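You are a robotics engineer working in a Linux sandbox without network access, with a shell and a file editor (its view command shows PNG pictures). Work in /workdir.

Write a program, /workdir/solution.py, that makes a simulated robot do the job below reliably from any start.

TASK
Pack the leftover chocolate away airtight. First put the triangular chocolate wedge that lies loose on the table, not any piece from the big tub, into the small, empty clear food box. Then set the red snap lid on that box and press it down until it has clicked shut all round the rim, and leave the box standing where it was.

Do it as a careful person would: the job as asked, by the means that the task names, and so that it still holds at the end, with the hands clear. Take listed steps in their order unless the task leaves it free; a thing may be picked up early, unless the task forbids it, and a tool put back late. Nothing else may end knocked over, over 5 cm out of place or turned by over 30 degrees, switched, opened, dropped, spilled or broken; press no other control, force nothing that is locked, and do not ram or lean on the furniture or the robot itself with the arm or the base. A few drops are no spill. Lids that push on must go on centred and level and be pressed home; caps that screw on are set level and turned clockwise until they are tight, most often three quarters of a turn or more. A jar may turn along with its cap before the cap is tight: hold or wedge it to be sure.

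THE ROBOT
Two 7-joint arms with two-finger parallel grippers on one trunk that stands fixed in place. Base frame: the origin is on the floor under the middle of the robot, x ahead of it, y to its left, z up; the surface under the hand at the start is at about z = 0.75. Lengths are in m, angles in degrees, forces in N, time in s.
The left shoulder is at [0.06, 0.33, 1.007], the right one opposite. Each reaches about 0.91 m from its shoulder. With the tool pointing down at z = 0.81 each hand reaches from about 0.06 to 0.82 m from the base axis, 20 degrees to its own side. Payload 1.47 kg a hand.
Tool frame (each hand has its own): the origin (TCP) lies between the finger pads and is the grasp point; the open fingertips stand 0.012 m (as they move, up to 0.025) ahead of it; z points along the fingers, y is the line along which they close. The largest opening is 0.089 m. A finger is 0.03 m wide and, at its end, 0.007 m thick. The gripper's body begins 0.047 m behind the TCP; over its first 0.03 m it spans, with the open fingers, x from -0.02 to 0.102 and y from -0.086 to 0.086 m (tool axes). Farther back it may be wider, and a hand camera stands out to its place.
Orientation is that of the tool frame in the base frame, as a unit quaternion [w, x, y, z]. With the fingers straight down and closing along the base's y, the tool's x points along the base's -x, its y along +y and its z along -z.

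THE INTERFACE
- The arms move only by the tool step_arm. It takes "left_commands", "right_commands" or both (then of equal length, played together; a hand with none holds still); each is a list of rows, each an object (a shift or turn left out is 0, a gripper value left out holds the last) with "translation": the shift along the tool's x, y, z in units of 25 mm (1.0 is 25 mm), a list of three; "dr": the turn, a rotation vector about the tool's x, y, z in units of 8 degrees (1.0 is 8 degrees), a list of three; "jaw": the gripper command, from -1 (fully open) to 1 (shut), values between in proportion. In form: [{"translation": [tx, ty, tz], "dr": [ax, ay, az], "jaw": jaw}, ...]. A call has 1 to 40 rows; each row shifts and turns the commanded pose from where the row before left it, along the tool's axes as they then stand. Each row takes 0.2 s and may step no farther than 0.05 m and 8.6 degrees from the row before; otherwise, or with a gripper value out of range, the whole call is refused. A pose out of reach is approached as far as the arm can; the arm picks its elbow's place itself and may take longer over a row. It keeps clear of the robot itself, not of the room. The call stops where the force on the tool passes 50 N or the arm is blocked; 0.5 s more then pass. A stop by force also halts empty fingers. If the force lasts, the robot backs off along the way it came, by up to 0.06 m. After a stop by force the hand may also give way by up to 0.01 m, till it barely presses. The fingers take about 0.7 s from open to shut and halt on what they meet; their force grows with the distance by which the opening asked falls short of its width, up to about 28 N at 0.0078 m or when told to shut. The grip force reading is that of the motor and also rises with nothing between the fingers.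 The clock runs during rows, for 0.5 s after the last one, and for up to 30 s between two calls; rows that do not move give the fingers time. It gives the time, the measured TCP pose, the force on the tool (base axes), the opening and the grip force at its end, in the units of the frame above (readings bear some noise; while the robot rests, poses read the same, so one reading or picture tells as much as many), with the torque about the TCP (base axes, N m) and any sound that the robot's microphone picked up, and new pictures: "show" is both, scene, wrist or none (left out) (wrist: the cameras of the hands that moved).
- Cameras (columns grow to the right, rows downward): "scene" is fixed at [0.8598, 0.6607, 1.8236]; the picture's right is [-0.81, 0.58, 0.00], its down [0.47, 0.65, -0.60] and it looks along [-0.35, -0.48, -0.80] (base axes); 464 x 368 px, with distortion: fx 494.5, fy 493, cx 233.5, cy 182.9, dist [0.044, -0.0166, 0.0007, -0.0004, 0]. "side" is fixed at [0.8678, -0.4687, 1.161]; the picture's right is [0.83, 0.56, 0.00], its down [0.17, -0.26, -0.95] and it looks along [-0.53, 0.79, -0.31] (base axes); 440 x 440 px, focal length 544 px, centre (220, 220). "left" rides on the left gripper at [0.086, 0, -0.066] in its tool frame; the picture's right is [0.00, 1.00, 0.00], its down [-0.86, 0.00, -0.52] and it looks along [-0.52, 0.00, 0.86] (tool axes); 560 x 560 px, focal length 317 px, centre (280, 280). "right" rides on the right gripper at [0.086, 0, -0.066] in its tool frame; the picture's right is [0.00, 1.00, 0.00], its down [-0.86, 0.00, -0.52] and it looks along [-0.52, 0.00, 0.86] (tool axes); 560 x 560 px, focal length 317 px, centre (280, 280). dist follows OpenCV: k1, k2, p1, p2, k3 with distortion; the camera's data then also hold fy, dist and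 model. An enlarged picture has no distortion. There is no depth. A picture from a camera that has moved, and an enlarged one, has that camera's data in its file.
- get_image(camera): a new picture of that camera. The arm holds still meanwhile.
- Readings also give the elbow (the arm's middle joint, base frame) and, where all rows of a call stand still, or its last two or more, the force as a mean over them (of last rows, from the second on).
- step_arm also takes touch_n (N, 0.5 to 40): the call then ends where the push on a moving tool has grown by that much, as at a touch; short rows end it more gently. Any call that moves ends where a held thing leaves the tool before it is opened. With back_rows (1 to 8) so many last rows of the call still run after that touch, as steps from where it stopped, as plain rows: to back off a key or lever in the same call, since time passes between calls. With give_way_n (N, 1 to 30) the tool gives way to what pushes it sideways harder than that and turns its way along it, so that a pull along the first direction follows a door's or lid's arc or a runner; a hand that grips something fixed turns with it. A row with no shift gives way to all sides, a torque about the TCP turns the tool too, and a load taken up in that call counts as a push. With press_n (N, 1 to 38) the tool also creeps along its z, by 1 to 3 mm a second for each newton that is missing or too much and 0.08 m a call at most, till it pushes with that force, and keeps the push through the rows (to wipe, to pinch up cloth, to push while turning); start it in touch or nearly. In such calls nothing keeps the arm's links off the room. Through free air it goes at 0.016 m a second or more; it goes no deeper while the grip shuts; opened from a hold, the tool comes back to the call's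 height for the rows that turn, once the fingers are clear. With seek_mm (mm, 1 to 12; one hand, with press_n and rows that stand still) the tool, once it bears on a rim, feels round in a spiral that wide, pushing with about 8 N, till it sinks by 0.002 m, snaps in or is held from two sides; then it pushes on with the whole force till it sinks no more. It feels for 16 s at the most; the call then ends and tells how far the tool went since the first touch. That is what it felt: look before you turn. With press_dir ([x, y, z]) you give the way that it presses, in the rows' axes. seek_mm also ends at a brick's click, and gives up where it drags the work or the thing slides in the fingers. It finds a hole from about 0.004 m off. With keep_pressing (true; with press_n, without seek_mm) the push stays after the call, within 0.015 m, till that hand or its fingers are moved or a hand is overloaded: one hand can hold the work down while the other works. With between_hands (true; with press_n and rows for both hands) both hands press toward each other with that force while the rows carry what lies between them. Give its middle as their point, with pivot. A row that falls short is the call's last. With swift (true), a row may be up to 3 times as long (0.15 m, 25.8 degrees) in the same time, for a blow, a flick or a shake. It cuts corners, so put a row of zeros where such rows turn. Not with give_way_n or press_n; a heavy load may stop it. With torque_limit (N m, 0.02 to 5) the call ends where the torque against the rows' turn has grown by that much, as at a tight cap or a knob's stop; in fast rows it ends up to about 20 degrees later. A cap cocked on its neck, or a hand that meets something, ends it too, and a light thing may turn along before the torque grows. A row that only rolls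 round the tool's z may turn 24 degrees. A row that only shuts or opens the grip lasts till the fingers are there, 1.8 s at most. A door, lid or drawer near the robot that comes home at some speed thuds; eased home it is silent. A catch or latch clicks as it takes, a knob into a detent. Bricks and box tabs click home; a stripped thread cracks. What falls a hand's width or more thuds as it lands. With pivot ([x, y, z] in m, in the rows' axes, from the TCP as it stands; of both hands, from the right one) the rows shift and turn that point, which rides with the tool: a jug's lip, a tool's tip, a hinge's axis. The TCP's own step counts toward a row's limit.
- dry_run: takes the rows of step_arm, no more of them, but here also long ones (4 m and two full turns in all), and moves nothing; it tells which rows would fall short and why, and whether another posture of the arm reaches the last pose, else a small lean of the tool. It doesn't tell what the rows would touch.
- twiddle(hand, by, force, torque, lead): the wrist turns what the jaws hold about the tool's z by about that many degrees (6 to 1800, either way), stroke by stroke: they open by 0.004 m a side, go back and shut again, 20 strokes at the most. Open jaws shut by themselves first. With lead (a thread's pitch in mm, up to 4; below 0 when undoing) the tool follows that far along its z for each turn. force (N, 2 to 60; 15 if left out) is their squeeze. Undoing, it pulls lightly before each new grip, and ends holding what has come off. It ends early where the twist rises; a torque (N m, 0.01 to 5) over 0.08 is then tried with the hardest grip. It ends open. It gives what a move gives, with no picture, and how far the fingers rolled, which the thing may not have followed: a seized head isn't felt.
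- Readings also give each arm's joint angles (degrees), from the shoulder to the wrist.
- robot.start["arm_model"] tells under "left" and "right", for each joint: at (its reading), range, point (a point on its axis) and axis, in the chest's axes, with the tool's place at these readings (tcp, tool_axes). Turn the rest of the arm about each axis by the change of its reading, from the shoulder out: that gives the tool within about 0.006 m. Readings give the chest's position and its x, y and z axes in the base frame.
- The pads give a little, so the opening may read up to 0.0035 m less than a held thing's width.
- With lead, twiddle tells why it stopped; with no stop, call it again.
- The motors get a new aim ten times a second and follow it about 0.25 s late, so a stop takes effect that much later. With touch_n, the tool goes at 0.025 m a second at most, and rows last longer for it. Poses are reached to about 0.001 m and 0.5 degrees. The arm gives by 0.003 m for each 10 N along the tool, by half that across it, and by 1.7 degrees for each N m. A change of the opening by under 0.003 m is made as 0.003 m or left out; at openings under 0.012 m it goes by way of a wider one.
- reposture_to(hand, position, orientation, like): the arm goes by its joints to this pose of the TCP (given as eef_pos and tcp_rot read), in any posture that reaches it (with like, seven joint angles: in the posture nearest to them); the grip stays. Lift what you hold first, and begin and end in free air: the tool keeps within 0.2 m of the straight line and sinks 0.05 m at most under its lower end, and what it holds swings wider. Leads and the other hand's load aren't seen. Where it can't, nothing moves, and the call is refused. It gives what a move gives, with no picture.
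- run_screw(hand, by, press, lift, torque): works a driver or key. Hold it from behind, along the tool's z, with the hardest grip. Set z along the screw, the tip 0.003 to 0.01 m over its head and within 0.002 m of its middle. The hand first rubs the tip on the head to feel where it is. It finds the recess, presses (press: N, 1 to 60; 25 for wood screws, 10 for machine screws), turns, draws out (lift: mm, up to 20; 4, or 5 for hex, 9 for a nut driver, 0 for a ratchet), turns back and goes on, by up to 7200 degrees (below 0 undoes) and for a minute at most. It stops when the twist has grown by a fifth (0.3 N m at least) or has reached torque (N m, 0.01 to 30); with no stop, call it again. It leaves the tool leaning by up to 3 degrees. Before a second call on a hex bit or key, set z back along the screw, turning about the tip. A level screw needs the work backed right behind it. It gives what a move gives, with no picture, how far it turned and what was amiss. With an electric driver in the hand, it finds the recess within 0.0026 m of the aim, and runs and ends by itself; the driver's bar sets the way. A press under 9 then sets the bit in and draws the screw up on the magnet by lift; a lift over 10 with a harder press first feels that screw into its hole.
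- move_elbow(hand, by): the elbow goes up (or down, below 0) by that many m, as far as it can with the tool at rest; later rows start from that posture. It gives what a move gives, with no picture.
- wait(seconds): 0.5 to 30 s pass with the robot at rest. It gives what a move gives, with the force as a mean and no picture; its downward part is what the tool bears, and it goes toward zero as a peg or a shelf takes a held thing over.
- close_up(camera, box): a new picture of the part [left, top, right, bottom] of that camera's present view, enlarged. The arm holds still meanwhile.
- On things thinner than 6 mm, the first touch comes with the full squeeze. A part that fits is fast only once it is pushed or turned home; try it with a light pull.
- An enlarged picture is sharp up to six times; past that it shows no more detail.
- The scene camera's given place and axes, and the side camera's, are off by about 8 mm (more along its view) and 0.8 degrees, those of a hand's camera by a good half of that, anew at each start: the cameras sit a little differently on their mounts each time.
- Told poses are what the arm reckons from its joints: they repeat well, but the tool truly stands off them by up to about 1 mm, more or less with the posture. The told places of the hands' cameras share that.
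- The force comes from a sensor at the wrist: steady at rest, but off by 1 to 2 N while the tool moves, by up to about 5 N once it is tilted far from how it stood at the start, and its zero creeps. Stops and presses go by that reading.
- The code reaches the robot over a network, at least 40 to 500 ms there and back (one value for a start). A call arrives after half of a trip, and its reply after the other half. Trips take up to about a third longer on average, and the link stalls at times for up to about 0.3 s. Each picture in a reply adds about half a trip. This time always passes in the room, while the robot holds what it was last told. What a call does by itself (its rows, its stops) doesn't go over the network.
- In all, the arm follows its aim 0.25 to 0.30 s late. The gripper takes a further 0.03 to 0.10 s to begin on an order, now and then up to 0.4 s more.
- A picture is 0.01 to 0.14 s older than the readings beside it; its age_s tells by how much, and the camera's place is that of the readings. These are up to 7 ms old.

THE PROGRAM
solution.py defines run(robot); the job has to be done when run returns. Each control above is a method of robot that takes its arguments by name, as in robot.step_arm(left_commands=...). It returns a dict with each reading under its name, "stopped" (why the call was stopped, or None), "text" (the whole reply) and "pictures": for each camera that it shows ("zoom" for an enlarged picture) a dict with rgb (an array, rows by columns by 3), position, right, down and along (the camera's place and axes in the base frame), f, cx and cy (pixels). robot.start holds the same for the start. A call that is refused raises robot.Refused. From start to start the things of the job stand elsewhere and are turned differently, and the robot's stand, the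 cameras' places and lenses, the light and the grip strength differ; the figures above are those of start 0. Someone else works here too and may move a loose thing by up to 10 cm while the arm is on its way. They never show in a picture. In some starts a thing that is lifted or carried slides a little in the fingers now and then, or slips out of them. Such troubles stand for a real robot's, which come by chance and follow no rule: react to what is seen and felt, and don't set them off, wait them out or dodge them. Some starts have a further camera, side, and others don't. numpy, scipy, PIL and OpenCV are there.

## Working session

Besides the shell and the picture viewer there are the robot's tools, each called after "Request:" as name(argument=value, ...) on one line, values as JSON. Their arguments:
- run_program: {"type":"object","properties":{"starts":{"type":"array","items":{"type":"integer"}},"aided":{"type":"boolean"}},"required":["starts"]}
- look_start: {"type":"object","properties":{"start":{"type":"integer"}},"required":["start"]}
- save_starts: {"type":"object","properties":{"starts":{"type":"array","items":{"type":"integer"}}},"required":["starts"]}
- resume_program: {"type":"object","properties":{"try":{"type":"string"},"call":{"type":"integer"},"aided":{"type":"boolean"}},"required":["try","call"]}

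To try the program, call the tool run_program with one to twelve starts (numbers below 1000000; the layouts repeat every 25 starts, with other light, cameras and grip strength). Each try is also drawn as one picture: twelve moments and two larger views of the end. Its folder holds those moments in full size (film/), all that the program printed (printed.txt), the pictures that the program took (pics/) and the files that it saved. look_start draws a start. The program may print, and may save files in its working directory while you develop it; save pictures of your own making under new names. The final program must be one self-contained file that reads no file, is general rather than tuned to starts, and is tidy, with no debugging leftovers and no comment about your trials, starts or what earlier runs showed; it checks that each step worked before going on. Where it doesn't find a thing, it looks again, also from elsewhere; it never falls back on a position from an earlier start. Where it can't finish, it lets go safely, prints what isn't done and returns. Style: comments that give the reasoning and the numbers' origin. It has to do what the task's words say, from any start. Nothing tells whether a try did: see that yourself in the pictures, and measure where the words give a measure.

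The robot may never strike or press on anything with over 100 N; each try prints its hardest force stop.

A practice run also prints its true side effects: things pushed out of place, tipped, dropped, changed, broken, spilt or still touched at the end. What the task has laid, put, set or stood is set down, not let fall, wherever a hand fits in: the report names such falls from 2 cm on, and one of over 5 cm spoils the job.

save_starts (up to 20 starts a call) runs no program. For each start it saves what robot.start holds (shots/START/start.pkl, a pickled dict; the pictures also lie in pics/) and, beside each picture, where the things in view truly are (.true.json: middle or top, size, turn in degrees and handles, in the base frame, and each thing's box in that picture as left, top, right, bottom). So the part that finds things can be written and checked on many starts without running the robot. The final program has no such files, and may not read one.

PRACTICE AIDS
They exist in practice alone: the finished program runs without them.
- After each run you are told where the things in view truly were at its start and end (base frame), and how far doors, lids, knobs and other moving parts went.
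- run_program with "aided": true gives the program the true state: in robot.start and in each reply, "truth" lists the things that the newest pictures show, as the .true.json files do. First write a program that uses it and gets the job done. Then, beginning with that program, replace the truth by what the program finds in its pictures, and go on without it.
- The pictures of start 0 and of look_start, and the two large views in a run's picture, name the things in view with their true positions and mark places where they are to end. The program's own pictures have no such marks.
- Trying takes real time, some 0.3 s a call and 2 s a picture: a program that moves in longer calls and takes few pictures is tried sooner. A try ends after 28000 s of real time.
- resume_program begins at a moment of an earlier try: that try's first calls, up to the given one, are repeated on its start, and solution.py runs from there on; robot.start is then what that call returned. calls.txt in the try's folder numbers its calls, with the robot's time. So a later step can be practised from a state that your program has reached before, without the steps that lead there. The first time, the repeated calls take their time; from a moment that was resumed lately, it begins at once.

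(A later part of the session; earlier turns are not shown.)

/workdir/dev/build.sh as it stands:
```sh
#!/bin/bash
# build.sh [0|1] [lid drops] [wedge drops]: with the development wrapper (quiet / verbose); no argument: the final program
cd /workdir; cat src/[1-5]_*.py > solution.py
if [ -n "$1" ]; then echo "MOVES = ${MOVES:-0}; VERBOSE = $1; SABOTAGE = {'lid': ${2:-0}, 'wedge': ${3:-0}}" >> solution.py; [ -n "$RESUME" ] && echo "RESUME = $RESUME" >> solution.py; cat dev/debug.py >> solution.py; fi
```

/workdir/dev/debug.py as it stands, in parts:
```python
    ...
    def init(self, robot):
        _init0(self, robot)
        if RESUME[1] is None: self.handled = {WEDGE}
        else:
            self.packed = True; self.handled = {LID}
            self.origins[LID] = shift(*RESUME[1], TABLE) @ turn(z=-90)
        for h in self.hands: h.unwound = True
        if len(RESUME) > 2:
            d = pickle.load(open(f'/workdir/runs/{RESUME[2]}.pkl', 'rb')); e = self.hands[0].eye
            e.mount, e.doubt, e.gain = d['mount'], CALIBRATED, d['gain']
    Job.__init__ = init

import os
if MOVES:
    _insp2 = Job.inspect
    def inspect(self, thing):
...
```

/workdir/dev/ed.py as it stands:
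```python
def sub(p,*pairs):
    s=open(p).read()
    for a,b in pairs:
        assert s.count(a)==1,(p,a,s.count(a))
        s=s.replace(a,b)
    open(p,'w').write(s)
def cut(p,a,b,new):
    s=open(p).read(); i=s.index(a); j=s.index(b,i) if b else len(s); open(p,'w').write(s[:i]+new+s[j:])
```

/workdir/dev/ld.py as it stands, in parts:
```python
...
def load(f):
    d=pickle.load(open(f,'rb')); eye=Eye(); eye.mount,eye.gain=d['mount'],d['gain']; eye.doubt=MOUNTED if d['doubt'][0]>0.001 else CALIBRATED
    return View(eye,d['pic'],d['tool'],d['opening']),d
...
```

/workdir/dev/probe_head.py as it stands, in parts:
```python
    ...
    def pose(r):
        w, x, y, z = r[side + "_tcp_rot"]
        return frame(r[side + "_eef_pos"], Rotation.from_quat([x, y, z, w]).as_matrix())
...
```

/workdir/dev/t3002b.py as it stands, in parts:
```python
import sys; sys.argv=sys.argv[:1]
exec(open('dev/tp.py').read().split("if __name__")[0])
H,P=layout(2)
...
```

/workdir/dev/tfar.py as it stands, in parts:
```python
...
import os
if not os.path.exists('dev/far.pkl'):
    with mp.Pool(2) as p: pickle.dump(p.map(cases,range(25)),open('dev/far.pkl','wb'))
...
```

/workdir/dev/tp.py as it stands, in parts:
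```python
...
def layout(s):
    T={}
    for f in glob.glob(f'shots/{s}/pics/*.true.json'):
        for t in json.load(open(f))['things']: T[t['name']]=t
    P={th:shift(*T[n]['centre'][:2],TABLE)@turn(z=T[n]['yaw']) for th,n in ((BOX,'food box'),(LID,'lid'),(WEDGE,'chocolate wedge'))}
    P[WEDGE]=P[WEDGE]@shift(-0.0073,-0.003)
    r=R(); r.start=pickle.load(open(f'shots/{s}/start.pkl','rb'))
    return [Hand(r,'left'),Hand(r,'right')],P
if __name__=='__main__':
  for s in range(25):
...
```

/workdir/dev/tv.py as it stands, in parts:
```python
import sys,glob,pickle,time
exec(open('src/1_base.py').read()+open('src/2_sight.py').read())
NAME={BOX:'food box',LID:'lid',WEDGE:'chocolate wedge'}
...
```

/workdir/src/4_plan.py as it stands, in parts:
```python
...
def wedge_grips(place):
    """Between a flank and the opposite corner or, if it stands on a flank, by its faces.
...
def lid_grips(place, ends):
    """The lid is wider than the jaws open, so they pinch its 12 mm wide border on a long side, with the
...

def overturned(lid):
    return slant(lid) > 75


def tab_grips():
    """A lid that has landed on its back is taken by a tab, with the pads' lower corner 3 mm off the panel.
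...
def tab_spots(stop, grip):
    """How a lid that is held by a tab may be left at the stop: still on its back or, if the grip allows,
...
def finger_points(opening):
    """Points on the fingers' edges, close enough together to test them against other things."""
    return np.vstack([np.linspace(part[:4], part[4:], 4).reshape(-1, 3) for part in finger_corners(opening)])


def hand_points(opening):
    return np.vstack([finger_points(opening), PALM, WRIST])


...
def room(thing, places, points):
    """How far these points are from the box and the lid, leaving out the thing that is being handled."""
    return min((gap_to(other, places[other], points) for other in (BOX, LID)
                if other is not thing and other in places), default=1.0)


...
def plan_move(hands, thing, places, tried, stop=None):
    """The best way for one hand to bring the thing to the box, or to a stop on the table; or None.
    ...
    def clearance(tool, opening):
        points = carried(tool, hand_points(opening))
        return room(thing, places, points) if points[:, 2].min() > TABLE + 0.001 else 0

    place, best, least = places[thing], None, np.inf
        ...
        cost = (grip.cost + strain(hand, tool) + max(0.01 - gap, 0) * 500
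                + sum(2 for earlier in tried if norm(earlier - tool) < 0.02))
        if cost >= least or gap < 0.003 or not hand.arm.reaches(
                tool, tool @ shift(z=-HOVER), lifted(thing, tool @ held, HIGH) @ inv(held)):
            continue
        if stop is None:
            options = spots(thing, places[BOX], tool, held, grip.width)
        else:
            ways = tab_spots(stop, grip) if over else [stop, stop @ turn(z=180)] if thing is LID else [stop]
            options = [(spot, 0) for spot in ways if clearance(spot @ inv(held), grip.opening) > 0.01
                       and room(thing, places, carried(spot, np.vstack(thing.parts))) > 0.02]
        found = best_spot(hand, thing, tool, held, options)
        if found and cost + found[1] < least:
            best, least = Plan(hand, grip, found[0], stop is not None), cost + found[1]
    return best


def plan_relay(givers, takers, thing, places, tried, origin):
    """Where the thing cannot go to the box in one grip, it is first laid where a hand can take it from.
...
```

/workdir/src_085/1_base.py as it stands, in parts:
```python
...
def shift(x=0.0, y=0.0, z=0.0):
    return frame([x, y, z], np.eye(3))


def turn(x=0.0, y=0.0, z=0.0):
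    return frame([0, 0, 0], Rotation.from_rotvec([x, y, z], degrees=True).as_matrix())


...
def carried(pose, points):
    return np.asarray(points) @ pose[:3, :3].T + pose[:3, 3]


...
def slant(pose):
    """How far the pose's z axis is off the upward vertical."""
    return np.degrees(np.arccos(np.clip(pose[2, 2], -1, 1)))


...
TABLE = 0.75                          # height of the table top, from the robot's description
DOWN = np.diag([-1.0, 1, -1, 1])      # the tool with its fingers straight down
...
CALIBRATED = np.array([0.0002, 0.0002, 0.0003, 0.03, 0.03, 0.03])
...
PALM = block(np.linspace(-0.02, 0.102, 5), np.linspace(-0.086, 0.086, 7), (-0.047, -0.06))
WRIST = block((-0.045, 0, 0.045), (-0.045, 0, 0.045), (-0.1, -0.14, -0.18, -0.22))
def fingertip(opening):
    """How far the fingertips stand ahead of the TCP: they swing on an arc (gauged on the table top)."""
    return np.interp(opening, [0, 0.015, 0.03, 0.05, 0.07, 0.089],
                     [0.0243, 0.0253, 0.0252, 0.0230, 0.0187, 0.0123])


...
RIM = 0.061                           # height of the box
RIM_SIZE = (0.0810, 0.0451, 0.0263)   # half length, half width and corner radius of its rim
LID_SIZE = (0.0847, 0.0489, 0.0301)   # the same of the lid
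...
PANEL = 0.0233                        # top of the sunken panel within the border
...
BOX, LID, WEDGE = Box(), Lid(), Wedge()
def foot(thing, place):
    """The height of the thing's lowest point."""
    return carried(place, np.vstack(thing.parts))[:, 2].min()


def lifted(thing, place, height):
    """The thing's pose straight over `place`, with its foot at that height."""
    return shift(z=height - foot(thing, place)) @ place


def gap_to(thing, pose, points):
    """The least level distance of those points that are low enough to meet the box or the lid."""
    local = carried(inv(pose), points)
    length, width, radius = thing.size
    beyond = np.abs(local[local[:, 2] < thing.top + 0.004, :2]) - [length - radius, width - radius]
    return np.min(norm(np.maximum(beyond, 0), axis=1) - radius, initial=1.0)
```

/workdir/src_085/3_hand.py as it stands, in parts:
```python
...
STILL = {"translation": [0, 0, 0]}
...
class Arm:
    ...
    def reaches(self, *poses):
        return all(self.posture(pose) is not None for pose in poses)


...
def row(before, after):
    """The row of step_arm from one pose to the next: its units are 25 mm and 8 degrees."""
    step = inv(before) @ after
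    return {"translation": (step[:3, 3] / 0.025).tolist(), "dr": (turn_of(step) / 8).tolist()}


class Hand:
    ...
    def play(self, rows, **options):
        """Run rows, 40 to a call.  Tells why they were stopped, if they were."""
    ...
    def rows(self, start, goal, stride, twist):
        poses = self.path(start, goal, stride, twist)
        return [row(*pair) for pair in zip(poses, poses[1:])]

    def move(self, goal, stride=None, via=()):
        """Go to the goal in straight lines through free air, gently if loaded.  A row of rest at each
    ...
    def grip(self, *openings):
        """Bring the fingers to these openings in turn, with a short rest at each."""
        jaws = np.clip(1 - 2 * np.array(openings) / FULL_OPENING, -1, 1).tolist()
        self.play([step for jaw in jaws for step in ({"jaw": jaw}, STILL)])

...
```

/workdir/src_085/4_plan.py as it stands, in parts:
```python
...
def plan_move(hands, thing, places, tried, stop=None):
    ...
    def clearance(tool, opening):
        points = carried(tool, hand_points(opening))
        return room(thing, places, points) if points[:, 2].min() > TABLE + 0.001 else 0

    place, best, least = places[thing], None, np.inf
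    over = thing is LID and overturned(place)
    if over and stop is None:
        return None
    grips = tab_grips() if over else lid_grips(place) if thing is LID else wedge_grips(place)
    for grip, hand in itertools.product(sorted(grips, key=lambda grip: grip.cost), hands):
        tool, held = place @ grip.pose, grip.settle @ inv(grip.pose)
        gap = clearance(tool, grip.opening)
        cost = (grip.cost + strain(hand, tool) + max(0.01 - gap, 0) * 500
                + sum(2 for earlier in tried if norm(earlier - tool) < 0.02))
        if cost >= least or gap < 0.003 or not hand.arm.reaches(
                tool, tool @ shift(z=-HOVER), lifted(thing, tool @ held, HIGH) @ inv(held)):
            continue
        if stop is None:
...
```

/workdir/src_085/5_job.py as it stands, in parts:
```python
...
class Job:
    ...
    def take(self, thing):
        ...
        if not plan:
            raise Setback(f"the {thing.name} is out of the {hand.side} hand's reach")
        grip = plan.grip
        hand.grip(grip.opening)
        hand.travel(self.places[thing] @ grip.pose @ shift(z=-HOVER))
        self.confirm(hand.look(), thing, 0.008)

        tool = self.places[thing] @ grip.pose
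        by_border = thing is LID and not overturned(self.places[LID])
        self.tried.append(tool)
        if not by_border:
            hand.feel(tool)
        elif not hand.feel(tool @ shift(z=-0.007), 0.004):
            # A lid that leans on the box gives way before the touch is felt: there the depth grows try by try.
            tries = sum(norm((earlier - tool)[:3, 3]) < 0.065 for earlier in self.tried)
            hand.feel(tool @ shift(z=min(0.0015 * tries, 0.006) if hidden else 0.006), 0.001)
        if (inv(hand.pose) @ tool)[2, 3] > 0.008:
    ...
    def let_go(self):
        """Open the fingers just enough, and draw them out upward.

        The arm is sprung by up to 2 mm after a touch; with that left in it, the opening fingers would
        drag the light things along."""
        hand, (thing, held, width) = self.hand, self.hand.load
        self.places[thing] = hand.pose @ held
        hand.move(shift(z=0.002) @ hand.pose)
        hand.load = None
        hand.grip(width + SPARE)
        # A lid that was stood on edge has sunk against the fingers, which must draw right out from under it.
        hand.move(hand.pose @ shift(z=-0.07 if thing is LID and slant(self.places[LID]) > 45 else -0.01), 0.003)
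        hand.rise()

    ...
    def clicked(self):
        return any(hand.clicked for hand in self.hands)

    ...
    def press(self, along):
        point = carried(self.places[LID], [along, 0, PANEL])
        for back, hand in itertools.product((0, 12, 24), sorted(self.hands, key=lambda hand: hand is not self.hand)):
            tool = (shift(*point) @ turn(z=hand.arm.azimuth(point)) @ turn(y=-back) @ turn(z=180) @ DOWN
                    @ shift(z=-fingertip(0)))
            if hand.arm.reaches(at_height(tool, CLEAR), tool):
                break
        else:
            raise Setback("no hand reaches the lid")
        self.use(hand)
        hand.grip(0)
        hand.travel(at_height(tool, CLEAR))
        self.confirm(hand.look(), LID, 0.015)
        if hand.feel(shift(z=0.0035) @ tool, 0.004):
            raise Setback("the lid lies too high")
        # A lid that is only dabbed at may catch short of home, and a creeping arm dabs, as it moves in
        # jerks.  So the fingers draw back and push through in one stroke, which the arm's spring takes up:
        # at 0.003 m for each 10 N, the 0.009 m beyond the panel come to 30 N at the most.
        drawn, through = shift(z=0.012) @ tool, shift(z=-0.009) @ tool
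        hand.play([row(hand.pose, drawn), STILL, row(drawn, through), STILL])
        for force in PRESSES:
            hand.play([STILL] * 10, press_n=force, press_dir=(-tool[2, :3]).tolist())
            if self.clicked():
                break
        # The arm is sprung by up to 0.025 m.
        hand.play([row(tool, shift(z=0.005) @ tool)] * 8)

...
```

View /workdir/view/a.png

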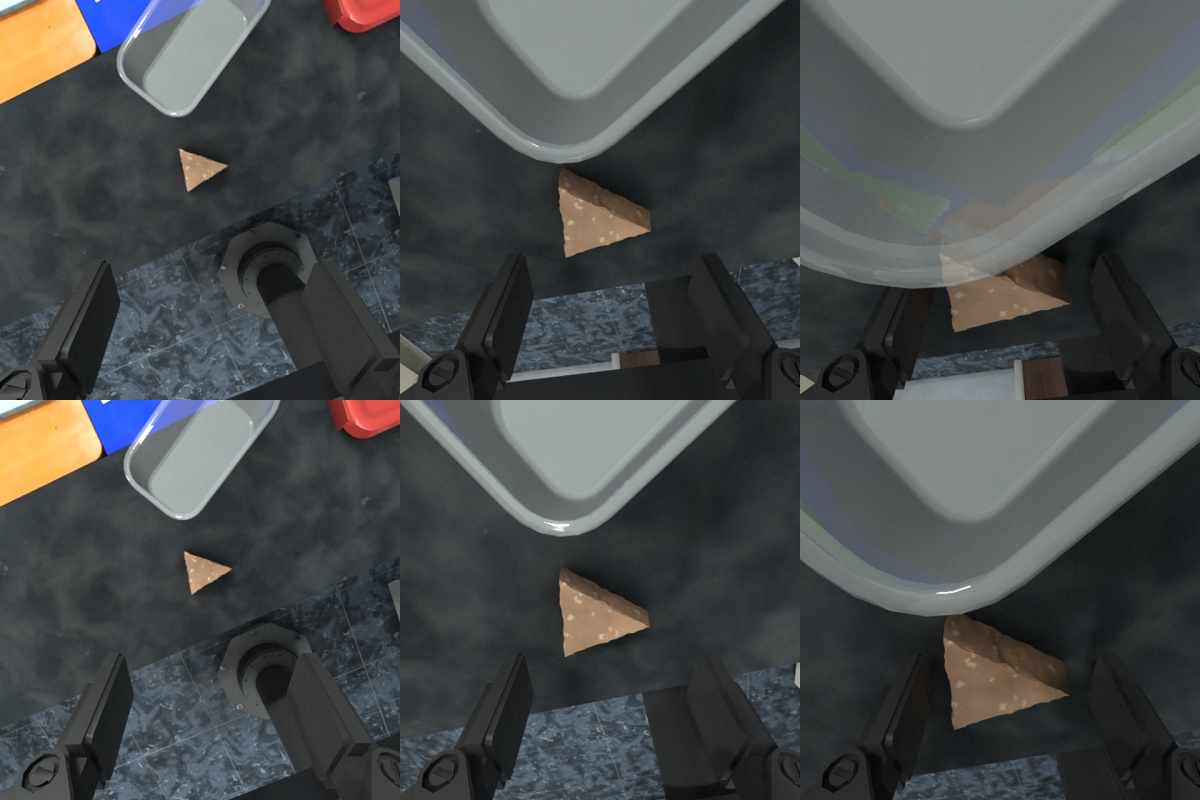

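```bash
cd /workdir && export OMP_NUM_THREADS=1 OPENBLAS_NUM_THREADS=1 && cp src_085/4_*.py src/ && cat > /tmp/e.py <<'EOF'
exec(open('dev/ed.py').read())
import glob
sub('src/5_job.py', ('''        # A lid that is only dabbed at may catch short of home, and a creeping arm dabs, as it moves in
        # jerks.  So the fingers draw back and push through in one stroke, which the arm's spring takes up:
        # at 0.003 m for each 10 N, the 0.009 m beyond the panel come to 30 N at the most.
        drawn, through = shift(z=0.012) @ tool, shift(z=-0.009) @ tool
        hand.play([row(hand.pose, drawn), STILL, row(drawn, through), STILL])
''','''        if not self.clicked():
            # A lid that is only dabbed at may catch short of home, and a creeping arm dabs, as it moves in
            # jerks.  So the fingers draw back and push through in one stroke of 0.055 m/s.  The arm gives
            # by 0.003 m for each 10 N, which keeps that push to some 30 N.
            drawn, through = shift(z=0.012) @ tool, shift(z=-0.01) @ tool
            hand.play([row(hand.pose, drawn), STILL, *hand.rows(drawn, through, 0.012, 1), STILL])
'''))
EOF
python /tmp/e.py; cp -r src src_089; cat > dev/tedge.py <<'EOF'
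import sys; sys.argv=sys.argv[:1]
exec(open('dev/tp.py').read().split("if __name__")[0])
C=pickle.load(open('dev/far.pkl','rb'))
lid=np.array([[-0.7651,-0.4441,0.4662,0.767],[0.5598,-0.8166,0.1407,0.0295],[0.3182,0.3687,0.8734,0.7824],[0,0,0,1]])
lid[:3,:3]=Rotation.from_matrix(lid[:3,:3]).as_matrix()
def edge_grips(place):
    for (yaw, half, slide), half_turn, pitch, lag in itertools.product([(y,LID_SIZE[1],s) for y in (0,180) for s in (0,0.03,-0.03)]+[(y,LID_SIZE[0],0) for y in (90,-90)], (0,180), (0,15,-15,30,-30),(68,)):
        notch = turn(z=yaw) @ shift(slide, half - 0.012, PANEL)
        if (place @ notch)[2, 1] > 0.2:
            yield (yaw,slide,half_turn,pitch), Grip(notch @ turn(x=-lag) @ shift(0, 0.0067, -0.006+0.015*np.sin(np.radians(abs(pitch)))) @ turn(z=half_turn) @ DOWN @ turn(y=pitch) @ shift(z=-fingertip(0.036)), 0.036, 0.019, 8+abs(pitch)/4)
def wall(box,points):
    local = carried(inv(box), points)
    length, width, radius = RIM_SIZE
    beyond = np.abs(local[:, :2]) - [length - radius, width - radius]
    d = norm(np.maximum(beyond, 0), axis=1) + np.minimum(beyond.max(1),0) - radius
    h = np.maximum(np.abs(d+0.0025)-0.0025,0); v=np.maximum(local[:,2]-RIM,0)
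    return np.hypot(h,v).min()
for s,ps in [(2,[(0,lid)])]+[(s,C[s]) for s in (2,3,8,10,18)]:
    H,P=layout(s)
    for phi,p in ps:
        ok=[]
        for key,g in edge_grips(p):
            tool=p@g.pose; pts=carried(tool,hand_points(g.opening))
            gap=min(wall(P[BOX],pts),pts[:,2].min()-TABLE)
            for h in H:
                if h.arm.reaches(tool,tool@shift(z=-HOVER),shift(z=0.07)@tool): ok.append((round(gap*1000,1),h.side[0],key,round(180-slant(tool))))
        ok.sort(key=lambda o:-min(o[0],8)+abs(o[2][3])/8)
        print(s,f'{phi:3.0f} r{np.degrees(np.arcsin(abs(p[2,1]))):2.0f} p{np.degrees(np.arcsin(abs(p[2,0]))):2.0f} foot {foot(LID,p)-TABLE:.3f}',len(ok),str(ok[:2]).replace('np.float64',''),flush=True)
EOF
python dev/tedge.py
```

```text
2   0 r22 p19 foot -0.004 26 [((11.3), 'l', (-90, 0, 0, -15), 46), ((11.3), 'l', (-90, 0, 180, 15), 46)]
2 -33 r59 p 0 foot 0.000 8 [((14.9), 'l', (0, 0.03, 0, 15), 17), ((14.9), 'l', (0, 0.03, 180, -15), 17)]
2 -57 r 3 p28 foot 0.000 7 [((23.1), 'l', (-90, 0, 180, 0), 40), ((20.2), 'l', (-90, 0, 180, 15), 44)]
2 -44 r57 p 9 foot 0.001 16 [((13.9), 'r', (0, 0, 0, 0), 13), ((13.9), 'r', (0, 0, 180, 0), 13)]
2  22 r59 p 4 foot 0.000 14 [((22.0), 'l', (0, 0.03, 0, 0), 10), ((22.0), 'l', (0, 0.03, 180, 0), 10)]
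2  -9 r46 p10 foot 0.001 25 [((20.2), 'r', (0, 0.03, 0, 0), 24), ((20.2), 'r', (0, 0.03, 180, 0), 24)]
2  19 r24 p19 foot 0.002 24 [((14.2), 'r', (0, 0.03, 0, 0), 46), ((18.4), 'r', (0, 0.03, 0, 15), 41)]
3 -58 r58 p 2 foot 0.000 22 [((11.5), 'r', (180, 0, 0, 0), 10), ((11.5), 'r', (180, 0, 180, 0), 10)]
3  12 r34 p19 foot 0.001 50 [((20.1), 'l', (180, -0.03, 0, 0), 37), ((20.1), 'r', (180, -0.03, 0, 0), 37)]
3  -3 r36 p16 foot 0.000 53 [((14.9), 'l', (180, -0.03, 0, 0), 34), ((14.9), 'r', (180, -0.03, 0, 0), 34)]
3 -54 r54 p10 foot 0.000 28 [((16.7), 'r', (180, 0, 0, 0), 16), ((16.7), 'r', (180, 0, 180, 0), 16)]
3 -10 r46 p 5 foot 0.001 40 [((10.5), 'r', (180, 0, 0, 0), 22), ((10.5), 'r', (180, 0, 180, 0), 22)]
3  64 r41 p17 foot 0.000 48 [((8.5), 'l', (180, 0, 0, 0), 30), ((8.5), 'l', (180, 0, 180, 0), 30)]
8 -24 r25 p21 foot 0.001 12 [((11.7), 'l', (180, 0.03, 0, 0), 45), ((16.2), 'l', (90, 0, 180, 0), 50)]
8  40 r44 p15 foot 0.000 24 [((8.7), 'l', (180, 0, 0, 0), 26), ((8.7), 'l', (180, 0, 180, 0), 26)]
8  -9 r57 p 9 foot 0.000 28 [((21.9), 'l', (180, 0, 0, 0), 13), ((21.9), 'l', (180, 0, 180, 0), 13)]
8  -3 r43 p14 foot 0.001 30 [((14.2), 'l', (180, 0, 0, 0), 27), ((14.2), 'l', (180, 0, 180, 0), 27)]
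8 -44 r48 p 0 foot 0.000 32 [((9.6), 'l', (180, -0.03, 0, -30), 36), ((9.6), 'r', (180, -0.03, 0, -30), 36)]
8 -11 r39 p13 foot 0.001 30 [((9.6), 'l', (180, 0, 0, 0), 30), ((9.6), 'l', (180, 0, 180, 0), 30)]
10  64 r11 p24 foot 0.000 13 [((6.7), 'l', (-90, 0, 0, 0), 44), ((6.7), 'r', (-90, 0, 0, 0), 44)]
10 -49 r59 p 1 foot 0.004 42 [((22.4), 'l', (180, 0, 0, 0), 9), ((22.4), 'l', (180, 0, 180, 0), 9)]
10  26 r59 p 0 foot 0.000 30 [((9.5), 'l', (180, 0, 0, 0), 9), ((9.5), 'l', (180, 0, 180, 0), 9)]
10  64 r13 p26 foot 0.001 31 [((15.3), 'l', (-90, 0, 0, 15), 40), ((14.3), 'l', (-90, 0, 0, 30), 42)]
10  11 r56 p 1 foot 0.000 34 [((9.4), 'l', (180, 0.03, 0, 0), 12), ((9.4), 'l', (180, 0.03, 180, 0), 12)]
10  61 r 9 p25 foot 0.001 14 [((7.3), 'l', (-90, 0, 0, 0), 43), ((7.3), 'r', (-90, 0, 0, 0), 43)]
18 -14 r44 p13 foot 0.001 52 [((14.1), 'l', (0, 0, 0, 0), 26), ((14.1), 'r', (0, 0, 0, 0), 26)]
18 -58 r 4 p28 foot 0.000 7 [((18.7), 'l', (-90, 0, 180, 0), 40), ((18.7), 'r', (-90, 0, 180, 0), 40)]
18  20 r58 p 2 foot -0.000 24 [((13.6), 'l', (0, 0, 0, 0), 10), ((13.6), 'l', (0, 0, 180, 0), 10)]
18 -53 r58 p 3 foot 0.001 32 [((12.6), 'l', (0, 0, 0, 0), 10), ((12.6), 'r', (0, 0, 0, 0), 10)]
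18  57 r47 p 1 foot 0.000 14 [((6.7), 'l', (0, 0.03, 0, 0), 21), ((8.3), 'l', (0, 0.03, 0, 15), 25)]
18 -66 r 2 p29 foot 0.000 6 [((25.4), 'l', (-90, 0, 180, 0), 39), ((24.6), 'l', (-90, 0, 180, 15), 43)]
```

```bash
cd /workdir && export OMP_NUM_THREADS=1 OPENBLAS_NUM_THREADS=1 && ls src && cat > /tmp/e.py <<'EOF'
exec(open('dev/ed.py').read())
import glob
P=glob.glob('src/4_*.py')[0]
sub('src/1_base.py', ('''    """The least level distance of those points that are low enough to meet the box or the lid."""
''','''    """The least level distance of those points that are low enough to meet the box or the lid.

    Points that are all within the box have room up to its 5 mm wide rim."""
'''),('''    return np.min(norm(np.maximum(beyond, 0), axis=1) - radius, initial=1.0)
''','''    gaps = norm(np.maximum(beyond, 0), axis=1) - radius
    return max(gaps.min(initial=1.0), -0.005 - gaps.max(initial=-1.0) if thing is BOX else -1.0)
'''))
sub(P, ('''def overturned(lid):''','''def edge_grips(place):
    """A lid that leans away from the robot may be out of reach from above.  Its raised edge is then taken
    from the front, between the border's top and the skirt's foot, to bring it into the open.

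    The tool comes in 22 degrees steeper than the lid, which keeps its body off the box."""
    edges = [(yaw, LID_SIZE[1], slide) for yaw in (0, 180) for slide in (0, 0.03, -0.03)]
    edges += [(yaw, LID_SIZE[0], 0) for yaw in (90, -90)]
    for (yaw, half, slide), half_turn, pitch in itertools.product(edges, (0, 180), (0, 15, -15)):
        notch = turn(z=yaw) @ shift(slide, half - 0.012, PANEL)
        if (place @ notch)[2, 1] > 0.2:
            tool = (notch @ turn(x=-68) @ shift(0, 0.0067, -0.006 + 0.015 * np.sin(np.radians(abs(pitch))))
                    @ turn(z=half_turn) @ DOWN @ turn(y=pitch) @ shift(z=-fingertip(0.036)))
            yield Grip(tool, 0.036, 0.017, 10 + abs(slide) * 30 + abs(pitch) / 8)


def edge_spots(stop, grip):
    """How a lid that is held by its raised edge may be left at the stop: that edge 0.06 up, where the
    gripper's body is still clear of the table."""
    end = abs(grip.pose[0, 2]) > abs(grip.pose[1, 2])
    way = np.sign(grip.pose[:2, 2]) * ([0, -1], [-1, 0])[end]
    slope = np.degrees(np.arcsin(0.03 / LID_SIZE[not end]))
    return [lifted(LID, stop @ turn(z=yaw) @ turn(slope * way[1], -slope * way[0]), TABLE) for yaw in range(0, 360, 30)]


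def overturned(lid):'''),
('''    grips = tab_grips() if over else lid_grips(place) if thing is LID else wedge_grips(place)
''','''    grips = list(tab_grips() if over else lid_grips(place) if thing is LID else wedge_grips(place))
    if thing is LID and not over and stop is not None:
        grips += edge_grips(place)
'''),
('''            ways = tab_spots(stop, grip) if over else [stop, stop @ turn(z=180)] if thing is LID else [stop]
''','''            ways = ([stop] if thing is WEDGE else tab_spots(stop, grip) if over else
                    [stop, stop @ turn(z=180)] if from_above(grip) else edge_spots(stop, grip))
'''),
('''def overturned(lid):''','''def from_above(grip):
    """Whether this is a grip on the lid's border with a finger on the panel."""
    return slant(grip.pose) > 135


def overturned(lid):'''))
sub('src/5_job.py',('by_border = thing is LID and not overturned(self.places[LID])','by_border = thing is LID and from_above(grip)'),
('''        # A lid that was stood on edge has sunk against the fingers, which must draw right out from under it.
        hand.move(hand.pose @ shift(z=-0.07 if thing is LID and slant(self.places[LID]) > 45 else -0.01), 0.003)''',
'''        # A lid that is left aslant has sunk against the fingers, which must draw right out from under it.
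        hand.move(hand.pose @ shift(z=-0.07 if thing is LID and 15 < slant(self.places[LID]) < 165 else -0.01), 0.003)'''))
EOF
python /tmp/e.py; sed -i 's/(0, -1\], \[-1, 0\])\[end\]/XX/' src/4_*.py; sed -i 's/\[-1, 0\])\[end\]/[-1, 0])[int(end)]/; s/LID_SIZE\[not end\]/LID_SIZE[int(not end)]/' src/4_*.py; cat > dev/t3002b.py <<'EOF'
import sys; sys.argv=sys.argv[:1]
exec(open('dev/tp.py').read().split("if __name__")[0])
H,P=layout(2)
lid=np.array([[-0.7651,-0.4441,0.4662,0.767],[0.5598,-0.8166,0.1407,0.0295],[0.3182,0.3687,0.8734,0.7824],[0,0,0,1]])
lid[:3,:3]=Rotation.from_matrix(lid[:3,:3]).as_matrix()
Q={BOX:P[BOX],LID:lid}
t=time.time(); p=plan_move(H,LID,Q,[]); print(p,time.time()-t); p=plan_relay(H,H,LID,Q,[],P[LID]); print(time.time()-t)
np.set_printoptions(precision=3,suppress=True)
print(p.hand.side,p.grip.cost,'\n',lid@p.grip.pose,'\n',p.spot,'\n',p.spot@p.grip.pose)
EOF
python dev/t3002b.py; RESUME="(2, (0.687, -0.2))" dev/build.sh 1
```

```text
1_base.py
2_sight.py
3_hand.py
4_plan.py
5_job.py
None 2.2403671741485596
15.816460609436035Traceback (most recent call last):
  File "/workdir/dev/t3002b.py", line 9, in <module>
    print(p.hand.side,p.grip.cost,'\n',lid@p.grip.pose,'\n',p.spot,'\n',p.spot@p.grip.pose)
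          ^^^^^^
AttributeError: 'NoneType' object has no attribute 'hand'
```

```bash
cd /workdir && export OMP_NUM_THREADS=1 OPENBLAS_NUM_THREADS=1 && cat > /tmp/t.py <<'EOF'
exec(open('dev/t3002b.py').read().split("t=time.time()")[0])
np.set_printoptions(precision=3,suppress=True)
for g in edge_grips(lid):
  for h in H:
    tool,held=lid@g.pose,g.settle@inv(g.pose)
    pts=carried(tool,hand_points(g.opening))
    gap=room(LID,Q,pts) if pts[:,2].min()>TABLE+0.001 else -1
    r=[h.arm.reaches(p) for p in (tool,tool@shift(z=-HOVER),lifted(LID,tool@held,HIGH)@inv(held))]
    if all(r) and gap>0.003:
        o=[]
        for share in (0.3,0,0.6):
            stop=shift(*share*(P[BOX][:2,3]-P[LID][:2,3]))@P[LID]
            for spot in edge_spots(stop,g):
                t=spot@inv(held); pts=carried(t,hand_points(g.opening))
                o.append('t' if pts[:,2].min()<TABLE+0.001 else 'h' if room(LID,Q,pts)<0.01 else 'l' if room(LID,Q,carried(spot,np.vstack(LID.parts)))<0.02 else 'Y' if h.arm.reaches(t,lifted(LID,spot,HIGH)@inv(held)) else 'r')
            o.append(' ')
        print(h.side,g.pose[:3,3],round(g.cost,1),round(gap,3),round(180-slant(tool)),round(180-slant(t)),''.join(o))
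EOF
python /tmp/t.py
```

```text
(no output)
```

```bash
cd /workdir && export OMP_NUM_THREADS=1 OPENBLAS_NUM_THREADS=1 && sed -i 's/    if all(r) and gap>0.003:/    if any(r): print(h.side,g.pose[:3,3],round(gap,4),r,round(180-slant(tool)), tool[:3,3], np.sort(pts[:,2])[:3])\n    if all(r) and gap>0.003:/' /tmp/t.py && python /tmp/t.py | head -30
```

```text
right [0.    0.057 0.024] -0.0249 [True, True, True] 48 [ 0.753 -0.013  0.824] [0.765 0.774 0.775]
right [0.006 0.059 0.025] -0.0246 [True, True, True] 43 [ 0.747 -0.012  0.828] [0.791 0.791 0.795]
right [-0.006  0.059  0.025] -1 [True, True, True] 56 [ 0.757 -0.019  0.824] [0.744 0.751 0.759]
right [0.006 0.059 0.025] -0.0246 [False, False, True] 43 [ 0.747 -0.012  0.828] [0.791 0.795 0.795]
right [0.03  0.057 0.024] -0.0263 [True, True, True] 48 [0.73  0.003 0.834] [0.775 0.784 0.785]
left [0.036 0.059 0.025] -0.0263 [True, True, False] 43 [0.725 0.005 0.838] [0.8   0.801 0.804]
right [0.036 0.059 0.025] -0.0263 [True, True, True] 43 [0.725 0.005 0.838] [0.8   0.801 0.804]
right [0.024 0.059 0.025] -0.0263 [True, True, True] 56 [ 0.734 -0.002  0.834] [0.754 0.761 0.768]
right [0.036 0.059 0.025] -0.0263 [False, False, True] 43 [0.725 0.005 0.838] [0.8   0.804 0.805]
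right [-0.03   0.057  0.024] 0.0013 [True, True, True] 48 [ 0.776 -0.03   0.815] [0.756 0.765 0.766]
right [-0.024  0.059  0.025] 0.0017 [True, True, True] 43 [ 0.77  -0.029  0.819] [0.781 0.782 0.785]
right [-0.036  0.059  0.025] -1 [True, True, True] 56 [ 0.78  -0.036  0.815] [0.734 0.742 0.749]
right [-0.036  0.059  0.025] 0.0053 [False, False, True] 56 [ 0.78  -0.036  0.815] [0.774 0.776 0.779]
right [-0.024  0.059  0.025] 0.0017 [False, False, True] 43 [ 0.77  -0.029  0.819] [0.781 0.785 0.786]
left [0.095 0.006 0.025] -0.0263 [True, True, True] 46 [0.703 0.081 0.837] [0.799 0.803 0.804]
left [0.092 0.    0.024] -0.0263 [True, True, True] 52 [0.708 0.085 0.833] [0.765 0.773 0.776]
left [0.095 0.006 0.025] -0.0263 [True, True, True] 46 [0.703 0.081 0.837] [0.79  0.796 0.799]
right [0.095 0.006 0.025] -0.0263 [True, True, True] 46 [0.703 0.081 0.837] [0.79  0.796 0.799]
left [ 0.095 -0.006  0.025] -1 [True, True, True] 60 [0.709 0.092 0.832] [0.744 0.751 0.76 ]
```

```bash
cd /workdir && export OMP_NUM_THREADS=1 OPENBLAS_NUM_THREADS=1 && cat > /tmp/e.py <<'EOF'
exec(open('dev/ed.py').read())
sub('src/4_plan.py', ('''        points = carried(tool, hand_points(opening))
        return room(thing, places, points) if points[:, 2].min() > TABLE + 0.001 else 0
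''','''        parts = [carried(tool, points) for points in (finger_points(opening), PALM, WRIST)]
        return min(room(thing, places, points) if points[:, 2].min() > TABLE + 0.001 else 0 for points in parts)
'''))
EOF
python /tmp/e.py;  python dev/t3002b.py; cat > /tmp/t.py <<'EOF'
exec(open('dev/t3002b.py').read().split("t=time.time()")[0])
np.set_printoptions(precision=3,suppress=True)
for g in edge_grips(lid):
    tool=lid@g.pose
    if any(h.arm.reaches(tool) for h in H): print(g.pose[:3,3],round(180-slant(tool)),[(round(room(LID,Q,carried(tool,p)),4),round(carried(tool,p)[:,2].min(),3)) for p in (finger_points(g.opening),PALM,WRIST)].__repr__().replace('np.float64',''))
EOF
python /tmp/t.py
```

```text
None 2.1822829246520996
5.016274929046631
right 11.875 
 [[ 0.291  0.719  0.631  0.703]
 [ 0.937 -0.079 -0.341  0.081]
 [-0.195  0.691 -0.696  0.837]
 [ 0.     0.     0.     1.   ]] 
 [[-0.81  -0.5    0.307  0.691]
 [ 0.468 -0.866 -0.177 -0.125]
 [ 0.354  0.     0.935  0.78 ]
 [ 0.     0.     0.     1.   ]] 
 [[ 0.318  0.588  0.744  0.618]
 [ 0.932 -0.339 -0.131 -0.091]
 [ 0.176  0.734 -0.656  0.837]
 [ 0.     0.     0.     1.   ]]
[0.    0.057 0.024] 48 [((-0.0249), (0.785)), ((0.0433), (0.765)), ((1.0), (0.847))]
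[0.006 0.059 0.025] 43 [((-0.0231), (0.791)), ((0.043), (0.791)), ((1.0), (0.865))]
[-0.006  0.059  0.025] 56 [((-0.0203), (0.785)), ((0.0551), (0.744)), ((1.0), (0.829))]
[0.03  0.057 0.024] 48 [((-0.0029), (0.795)), ((0.0437), (0.775)), ((1.0), (0.856))]
[0.036 0.059 0.025] 43 [((0.0078), (0.8)), ((0.0484), (0.801)), ((1.0), (0.874))]
[0.024 0.059 0.025] 56 [((-0.0263), (0.795)), ((0.0499), (0.754)), ((1.0), (0.838))]
[-0.03   0.057  0.024] 48 [((0.0013), (0.776)), ((0.043), (0.756)), ((1.0), (0.837))]
[-0.024  0.059  0.025] 43 [((0.0017), (0.781)), ((0.0462), (0.782)), ((1.0), (0.855))]
[-0.036  0.059  0.025] 56 [((0.0053), (0.776)), ((0.0605), (0.734)), ((1.0), (0.819))]
[0.095 0.006 0.025] 46 [((0.0113), (0.799)), ((0.0222), (0.806)), ((1.0), (0.867))]
[0.092 0.    0.024] 52 [((-0.0091), (0.794)), ((0.0207), (0.765)), ((1.0), (0.847))]
[0.095 0.006 0.025] 46 [((0.0113), (0.799)), ((0.0229), (0.79)), ((1.0), (0.867))]
[ 0.095 -0.006  0.025] 60 [((-0.0153), (0.794)), ((0.0191), (0.744)), ((1.0), (0.829))]
```

```bash
cd /workdir && RESUME="(2, (0.687, -0.2))" dev/build.sh 1
```

```text
(no output)
```

Request:
resume_program(try="085_start3002", call=73, aided=true)

```text
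start 3002: the program ran to its end; ended at 284 s after 35 calls; force stops 0; side effects: none; picture: runs/089_start3002/film.png
truly, at the start (base frame, m): chocolate wedge middle [0.568, 0.103, 0.761], turned 140.0 degrees; food box middle [0.699, 0.049, 0.78], turned 118.0 degrees; lid middle [0.687, -0.2, 0.768], turned -90.0 degrees
truly, at the end (base frame, m): chocolate wedge middle [0.691, 0.054, 0.765], turned -168.0 degrees; food box middle [0.699, 0.049, 0.78], turned 118.0 degrees
truly, parts that move: cartridge lever slides from 0 (shut) to 34 (open) mm: 34 at the start, 34 to 34 on the way, 34 at the end; gas knob turns from 0 (shut) to 170 (open) degrees: 0 at the start, 0 to 0 on the way, 0 at the end; cartridge cover turns from 0 (shut) to 100 (open) degrees: -0 at the start, -0 to -0 on the way, -0 at the end
 v1 locate lid NONE
 v2 locate lid seen 0.69 sup 0.93 col 0.98 at [0.7683 0.029  0.7809] yaw 143.6 tilt 29.1 err [ 1.8 -0.5 -6.1] -0.4 truetilt 29
 v3 locate lid seen 1.00 sup 0.98 col 1.00 at [0.7699 0.0272 0.7727] yaw 143.7 tilt 28.7 err [  3.3  -2.3 -14.3] -0.3 truetilt 29
take t=191.3 right lid
  SETBACK t=191.3 v3 no hand can bring the lid to the box
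 v4 locate lid seen 1.00 sup 0.99 col 1.00 at [0.7675 0.0308 0.7895] yaw 144.0 tilt 29.2 err [1.1 1.3 2.4] -0.0 truetilt 29
take t=205.1 left lid
  SETBACK t=205.1 v4 no hand can bring the lid to the box
 v5 locate lid NONE
 v6 locate lid NONE
 v7 locate lid NONE
 v8 locate lid NONE
 v9 locate lid NONE
 v10 locate lid NONE
 v11 locate lid seen 1.00 sup 0.98 col 1.00 at [0.7715 0.0263 0.7714] yaw 143.6 tilt 28.5 err [  4.8  -3.1 -15.5] -0.4 truetilt 29
take t=258.3 right lid
  SETBACK t=258.3 v11 no hand can bring the lid to the box
 v12 locate lid seen 1.00 sup 0.98 col 1.00 at [0.768  0.031  0.7899] yaw 144.0 tilt 29.1 err [1.6 1.5 2.8] -0.0 truetilt 29
take t=270.9 left lid
  SETBACK t=270.9 v12 no hand can bring the lid to the box
Not done: the wedge is in the box, but the lid is not snapped shut on it.
end t=284.0 pictures 12 lid [0.775, 0.032, 0.803] -36.0
```

```bash
cd /workdir && dev/build.sh 0
```

```text
(no output)
```

Request:
run_program(starts=[3002], aided=true)

```text
start 3002: the program ran to its end; ended at 250 s after 112 calls; force stops 0; side effects: none; picture: runs/090_start3002/film.png
truly, at the start (base frame, m): chocolate wedge middle [0.568, 0.103, 0.761], turned 140.0 degrees; food box middle [0.699, 0.049, 0.78], turned 118.0 degrees; lid middle [0.687, -0.2, 0.768], turned -90.0 degrees
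truly, at the end (base frame, m): chocolate wedge middle [0.694, 0.055, 0.765], turned -168.0 degrees; food box middle [0.702, 0.049, 0.78], turned 118.0 degrees
truly, parts that move: cartridge lever slides from 0 (shut) to 34 (open) mm: 34 at the start, 34 to 34 on the way, 34 at the end
   FELL rel [-0.204  0.128] z 0.768 yaw -23 tilt 0 box [0.699, 0.049] 118.0
Done: the wedge is in the box and the lid has clicked shut.
end t=250.0 pictures 27 lid [0.702, 0.049, 0.809] -62.0
```

```bash
cd /workdir && python - <<'EOF'
exec(open('dev/ed.py').read())
sub('dev/debug.py',("""        if len(RESUME) > 2:
            d = pickle.load(open(f'/workdir/runs/{RESUME[2]}.pkl', 'rb')); e = self.hands[0].eye
            e.mount, e.doubt, e.gain = d['mount'], CALIBRATED, d['gain']
""","""        if len(RESUME) > 2:
            for i, f in RESUME[2].items():
                d = pickle.load(open(f'/workdir/runs/{f}.pkl', 'rb')); e = self.hands[i].eye
                e.mount, e.doubt, e.gain = d['mount'], CALIBRATED, d['gain']
            self.hand = self.hands[i]
            x, y, yaw = RESUME[3]; self.places[BOX] = shift(x, y, TABLE) @ turn(z=yaw)
            self.places[LID] = self.places[BOX]; self.unsure = True
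"""))
EOF
grep -n "mount\|^take\|^press" runs/090_start3002/log.txt | cut -c1-60,120-220; RESUME="(2, (0.687, -0.2), {0: '090_start3002/v08', 1: '090_start3002/v18'}, (0.699, 0.049, 118))" dev/build.sh 1
```

```text
1:take t=0.0 left wedge
16: v4 calibrate box seen 1.00 sup 0.92 col 0.99 at [0.6994  truetilt 0 mount [ 0.6 -1.2  4.7] [-0.07  0.16  0.14]
18: v5 calibrate box seen 1.00 sup 0.92 col 0.99 at [0.6992  truetilt 0 mount [ 1.2 -1.1  4.7] [-0.13  0.04  0.08]
46:take t=85.8 left lid
52: v12 calibrate box seen 1.00 sup 0.92 col 1.00 at [0.69813 truetilt 0 mount [ 0.7  1.4 -4. ] [-0.06 -0.35 -0.17]
54: v13 calibrate box seen 1.00 sup 0.92 col 1.00 at [0.69831 truetilt 0 mount [ 0.6  1.3 -4. ] [-0.05 -0.38 -0.28]
76:take t=140.1 right lid
116:press t=192.3 right 0
127:press t=214.7 left 0.045
136:press t=227.1 left -0.045
```

Request:
resume_program(try="085_start3002", call=73, aided=true)

```text
start 3002: the program ran to its end; ended at 386 s after 86 calls; force stops 0; side effects: none; picture: runs/091_start3002/film.png
truly, at the start (base frame, m): chocolate wedge middle [0.568, 0.103, 0.761], turned 140.0 degrees; food box middle [0.699, 0.049, 0.78], turned 118.0 degrees; lid middle [0.687, -0.2, 0.768], turned -90.0 degrees
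truly, at the end (base frame, m): chocolate wedge middle [0.692, 0.055, 0.765], turned -169.0 degrees; food box middle [0.7, 0.05, 0.78], turned 117.0 degrees
truly, parts that move: cartridge cover turns from 0 (shut) to 100 (open) degrees: -0 at the start, -0 to -0 on the way, -0 at the end; cartridge lever slides from 0 (shut) to 34 (open) mm: 34 at the start, 34 to 34 on the way, 34 at the end; gas knob turns from 0 (shut) to 170 (open) degrees: 0 at the start, 0 to 0 on the way, 0 at the end
0.1, 0.1] w 0.0359
 v19 confirm lid seen 0.88 sup 0.85 col 1.00 at [0.793  0.0304 0.7809] yaw 163.3 tilt 22.0 err [-0.4 -0.7 -1.1] 0.3 truetilt 22 
  feel False t=312.6 z 0.8346 short -1.5 F [0.3, 0.0, 0.0] w 0.0359
 v20 confirm lid seen 0.68 sup 0.93 col 0.99 at [0.7928 0.0309 0.7813] yaw 163.5 tilt 21.8 err [-1.6 -0.3 -0.7] 0.5 truetilt 22 
  SETBACK t=318.0 v20 the grip on the lid is wrong
 v21 locate lid seen 0.94 sup 0.98 col 1.00 at [0.794  0.029  0.7809] yaw 164.0 tilt 20.9 err [-1.7 -0.4 -1. ] 0.0 truetilt 21
take t=323.4 right lid
 plan left cost 11.9 tool tilt 69 at [0.095 0.006 0.025] relay True
 plan right cost 0.0 tool tilt 0 at [ 0.    -0.042  0.049] relay False
 v22 locate lid seen 1.00 sup 0.98 col 1.00 at [0.7951 0.0296 0.7813] yaw 163.9 tilt 21.5 err [-0.5  0.5 -0.7] -0.1 truetilt 21
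 plan left cost 11.9 tool tilt 69 at [0.095 0.006 0.025] relay True
 plan right cost 0.0 tool tilt 0 at [ 0.    -0.042  0.049] relay False
  feel False t=347.2 z 0.8659 short 0.1 F [0.1, 0.3, 0.1] w 0.0359
 v23 confirm lid seen 1.00 sup 0.90 col 0.83 at [0.7966 0.0306 0.7813] yaw 163.7 tilt 21.5 err [ 1.1  1.1 -0.6] -0.3 truetilt 21 
  feel False t=353.0 z 0.8369 short 0.3 F [0.3, 0.0, -0.1] w 0.0359
 v24 confirm lid seen 0.84 sup 0.90 col 0.76 at [0.8013 0.0311 0.781 ] yaw 167.0 tilt 20.6 err [1.6 0.5 0.1] -0.0 truetilt 21 
  SETBACK t=353.0 v24 the lid has moved
 v25 locate lid seen 0.97 sup 1.00 col 1.00 at [0.8003 0.0295 0.7804] yaw 167.1 tilt 20.7 err [-0.5  0.1 -0.4] 0.1 truetilt 21
take t=358.8 left lid
 plan left cost 11.9 tool tilt 69 at [0.095 0.006 0.025] relay True
 plan right cost 0.0 tool tilt 0 at [ 0.    -0.042  0.049] relay False
 v26 locate lid seen 0.95 sup 1.00 col 1.00 at [0.8002 0.0298 0.7806] yaw 167.2 tilt 20.6 err [-0.6  0.4 -0.3] 0.2 truetilt 21
 plan left cost 11.9 tool tilt 69 at [0.095 0.006 0.025] relay True
 plan right cost 0.0 tool tilt 0 at [ 0.    -0.042  0.049] relay False
  feel False t=373.1 z 0.8647 short -0.4 F [0.5, 0.0, 0.4] w 0.0359
 v27 confirm lid seen 1.00 sup 0.90 col 0.80 at [0.8016 0.0299 0.7811] yaw 167.3 tilt 20.6 err [0.8 0.3 0.2] 0.3 truetilt 21 
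  feel False t=379.0 z 0.8362 short -0.0 F [0.1, 0.3, -0.2] w 0.0359
 v28 confirm lid seen 0.82 sup 0.60 col 0.66 at [0.8079 0.0343 0.7804] yaw 170.5 tilt 19.5 err [-0.  -3.6  0.6] -5.5 truetilt 20 
  SETBACK t=379.0 v28 the lid has moved
Not done: the wedge is in the box, but the lid is not snapped shut on it.
end t=385.9 pictures 28 lid [0.815, 0.037, 0.798] -4.0
```

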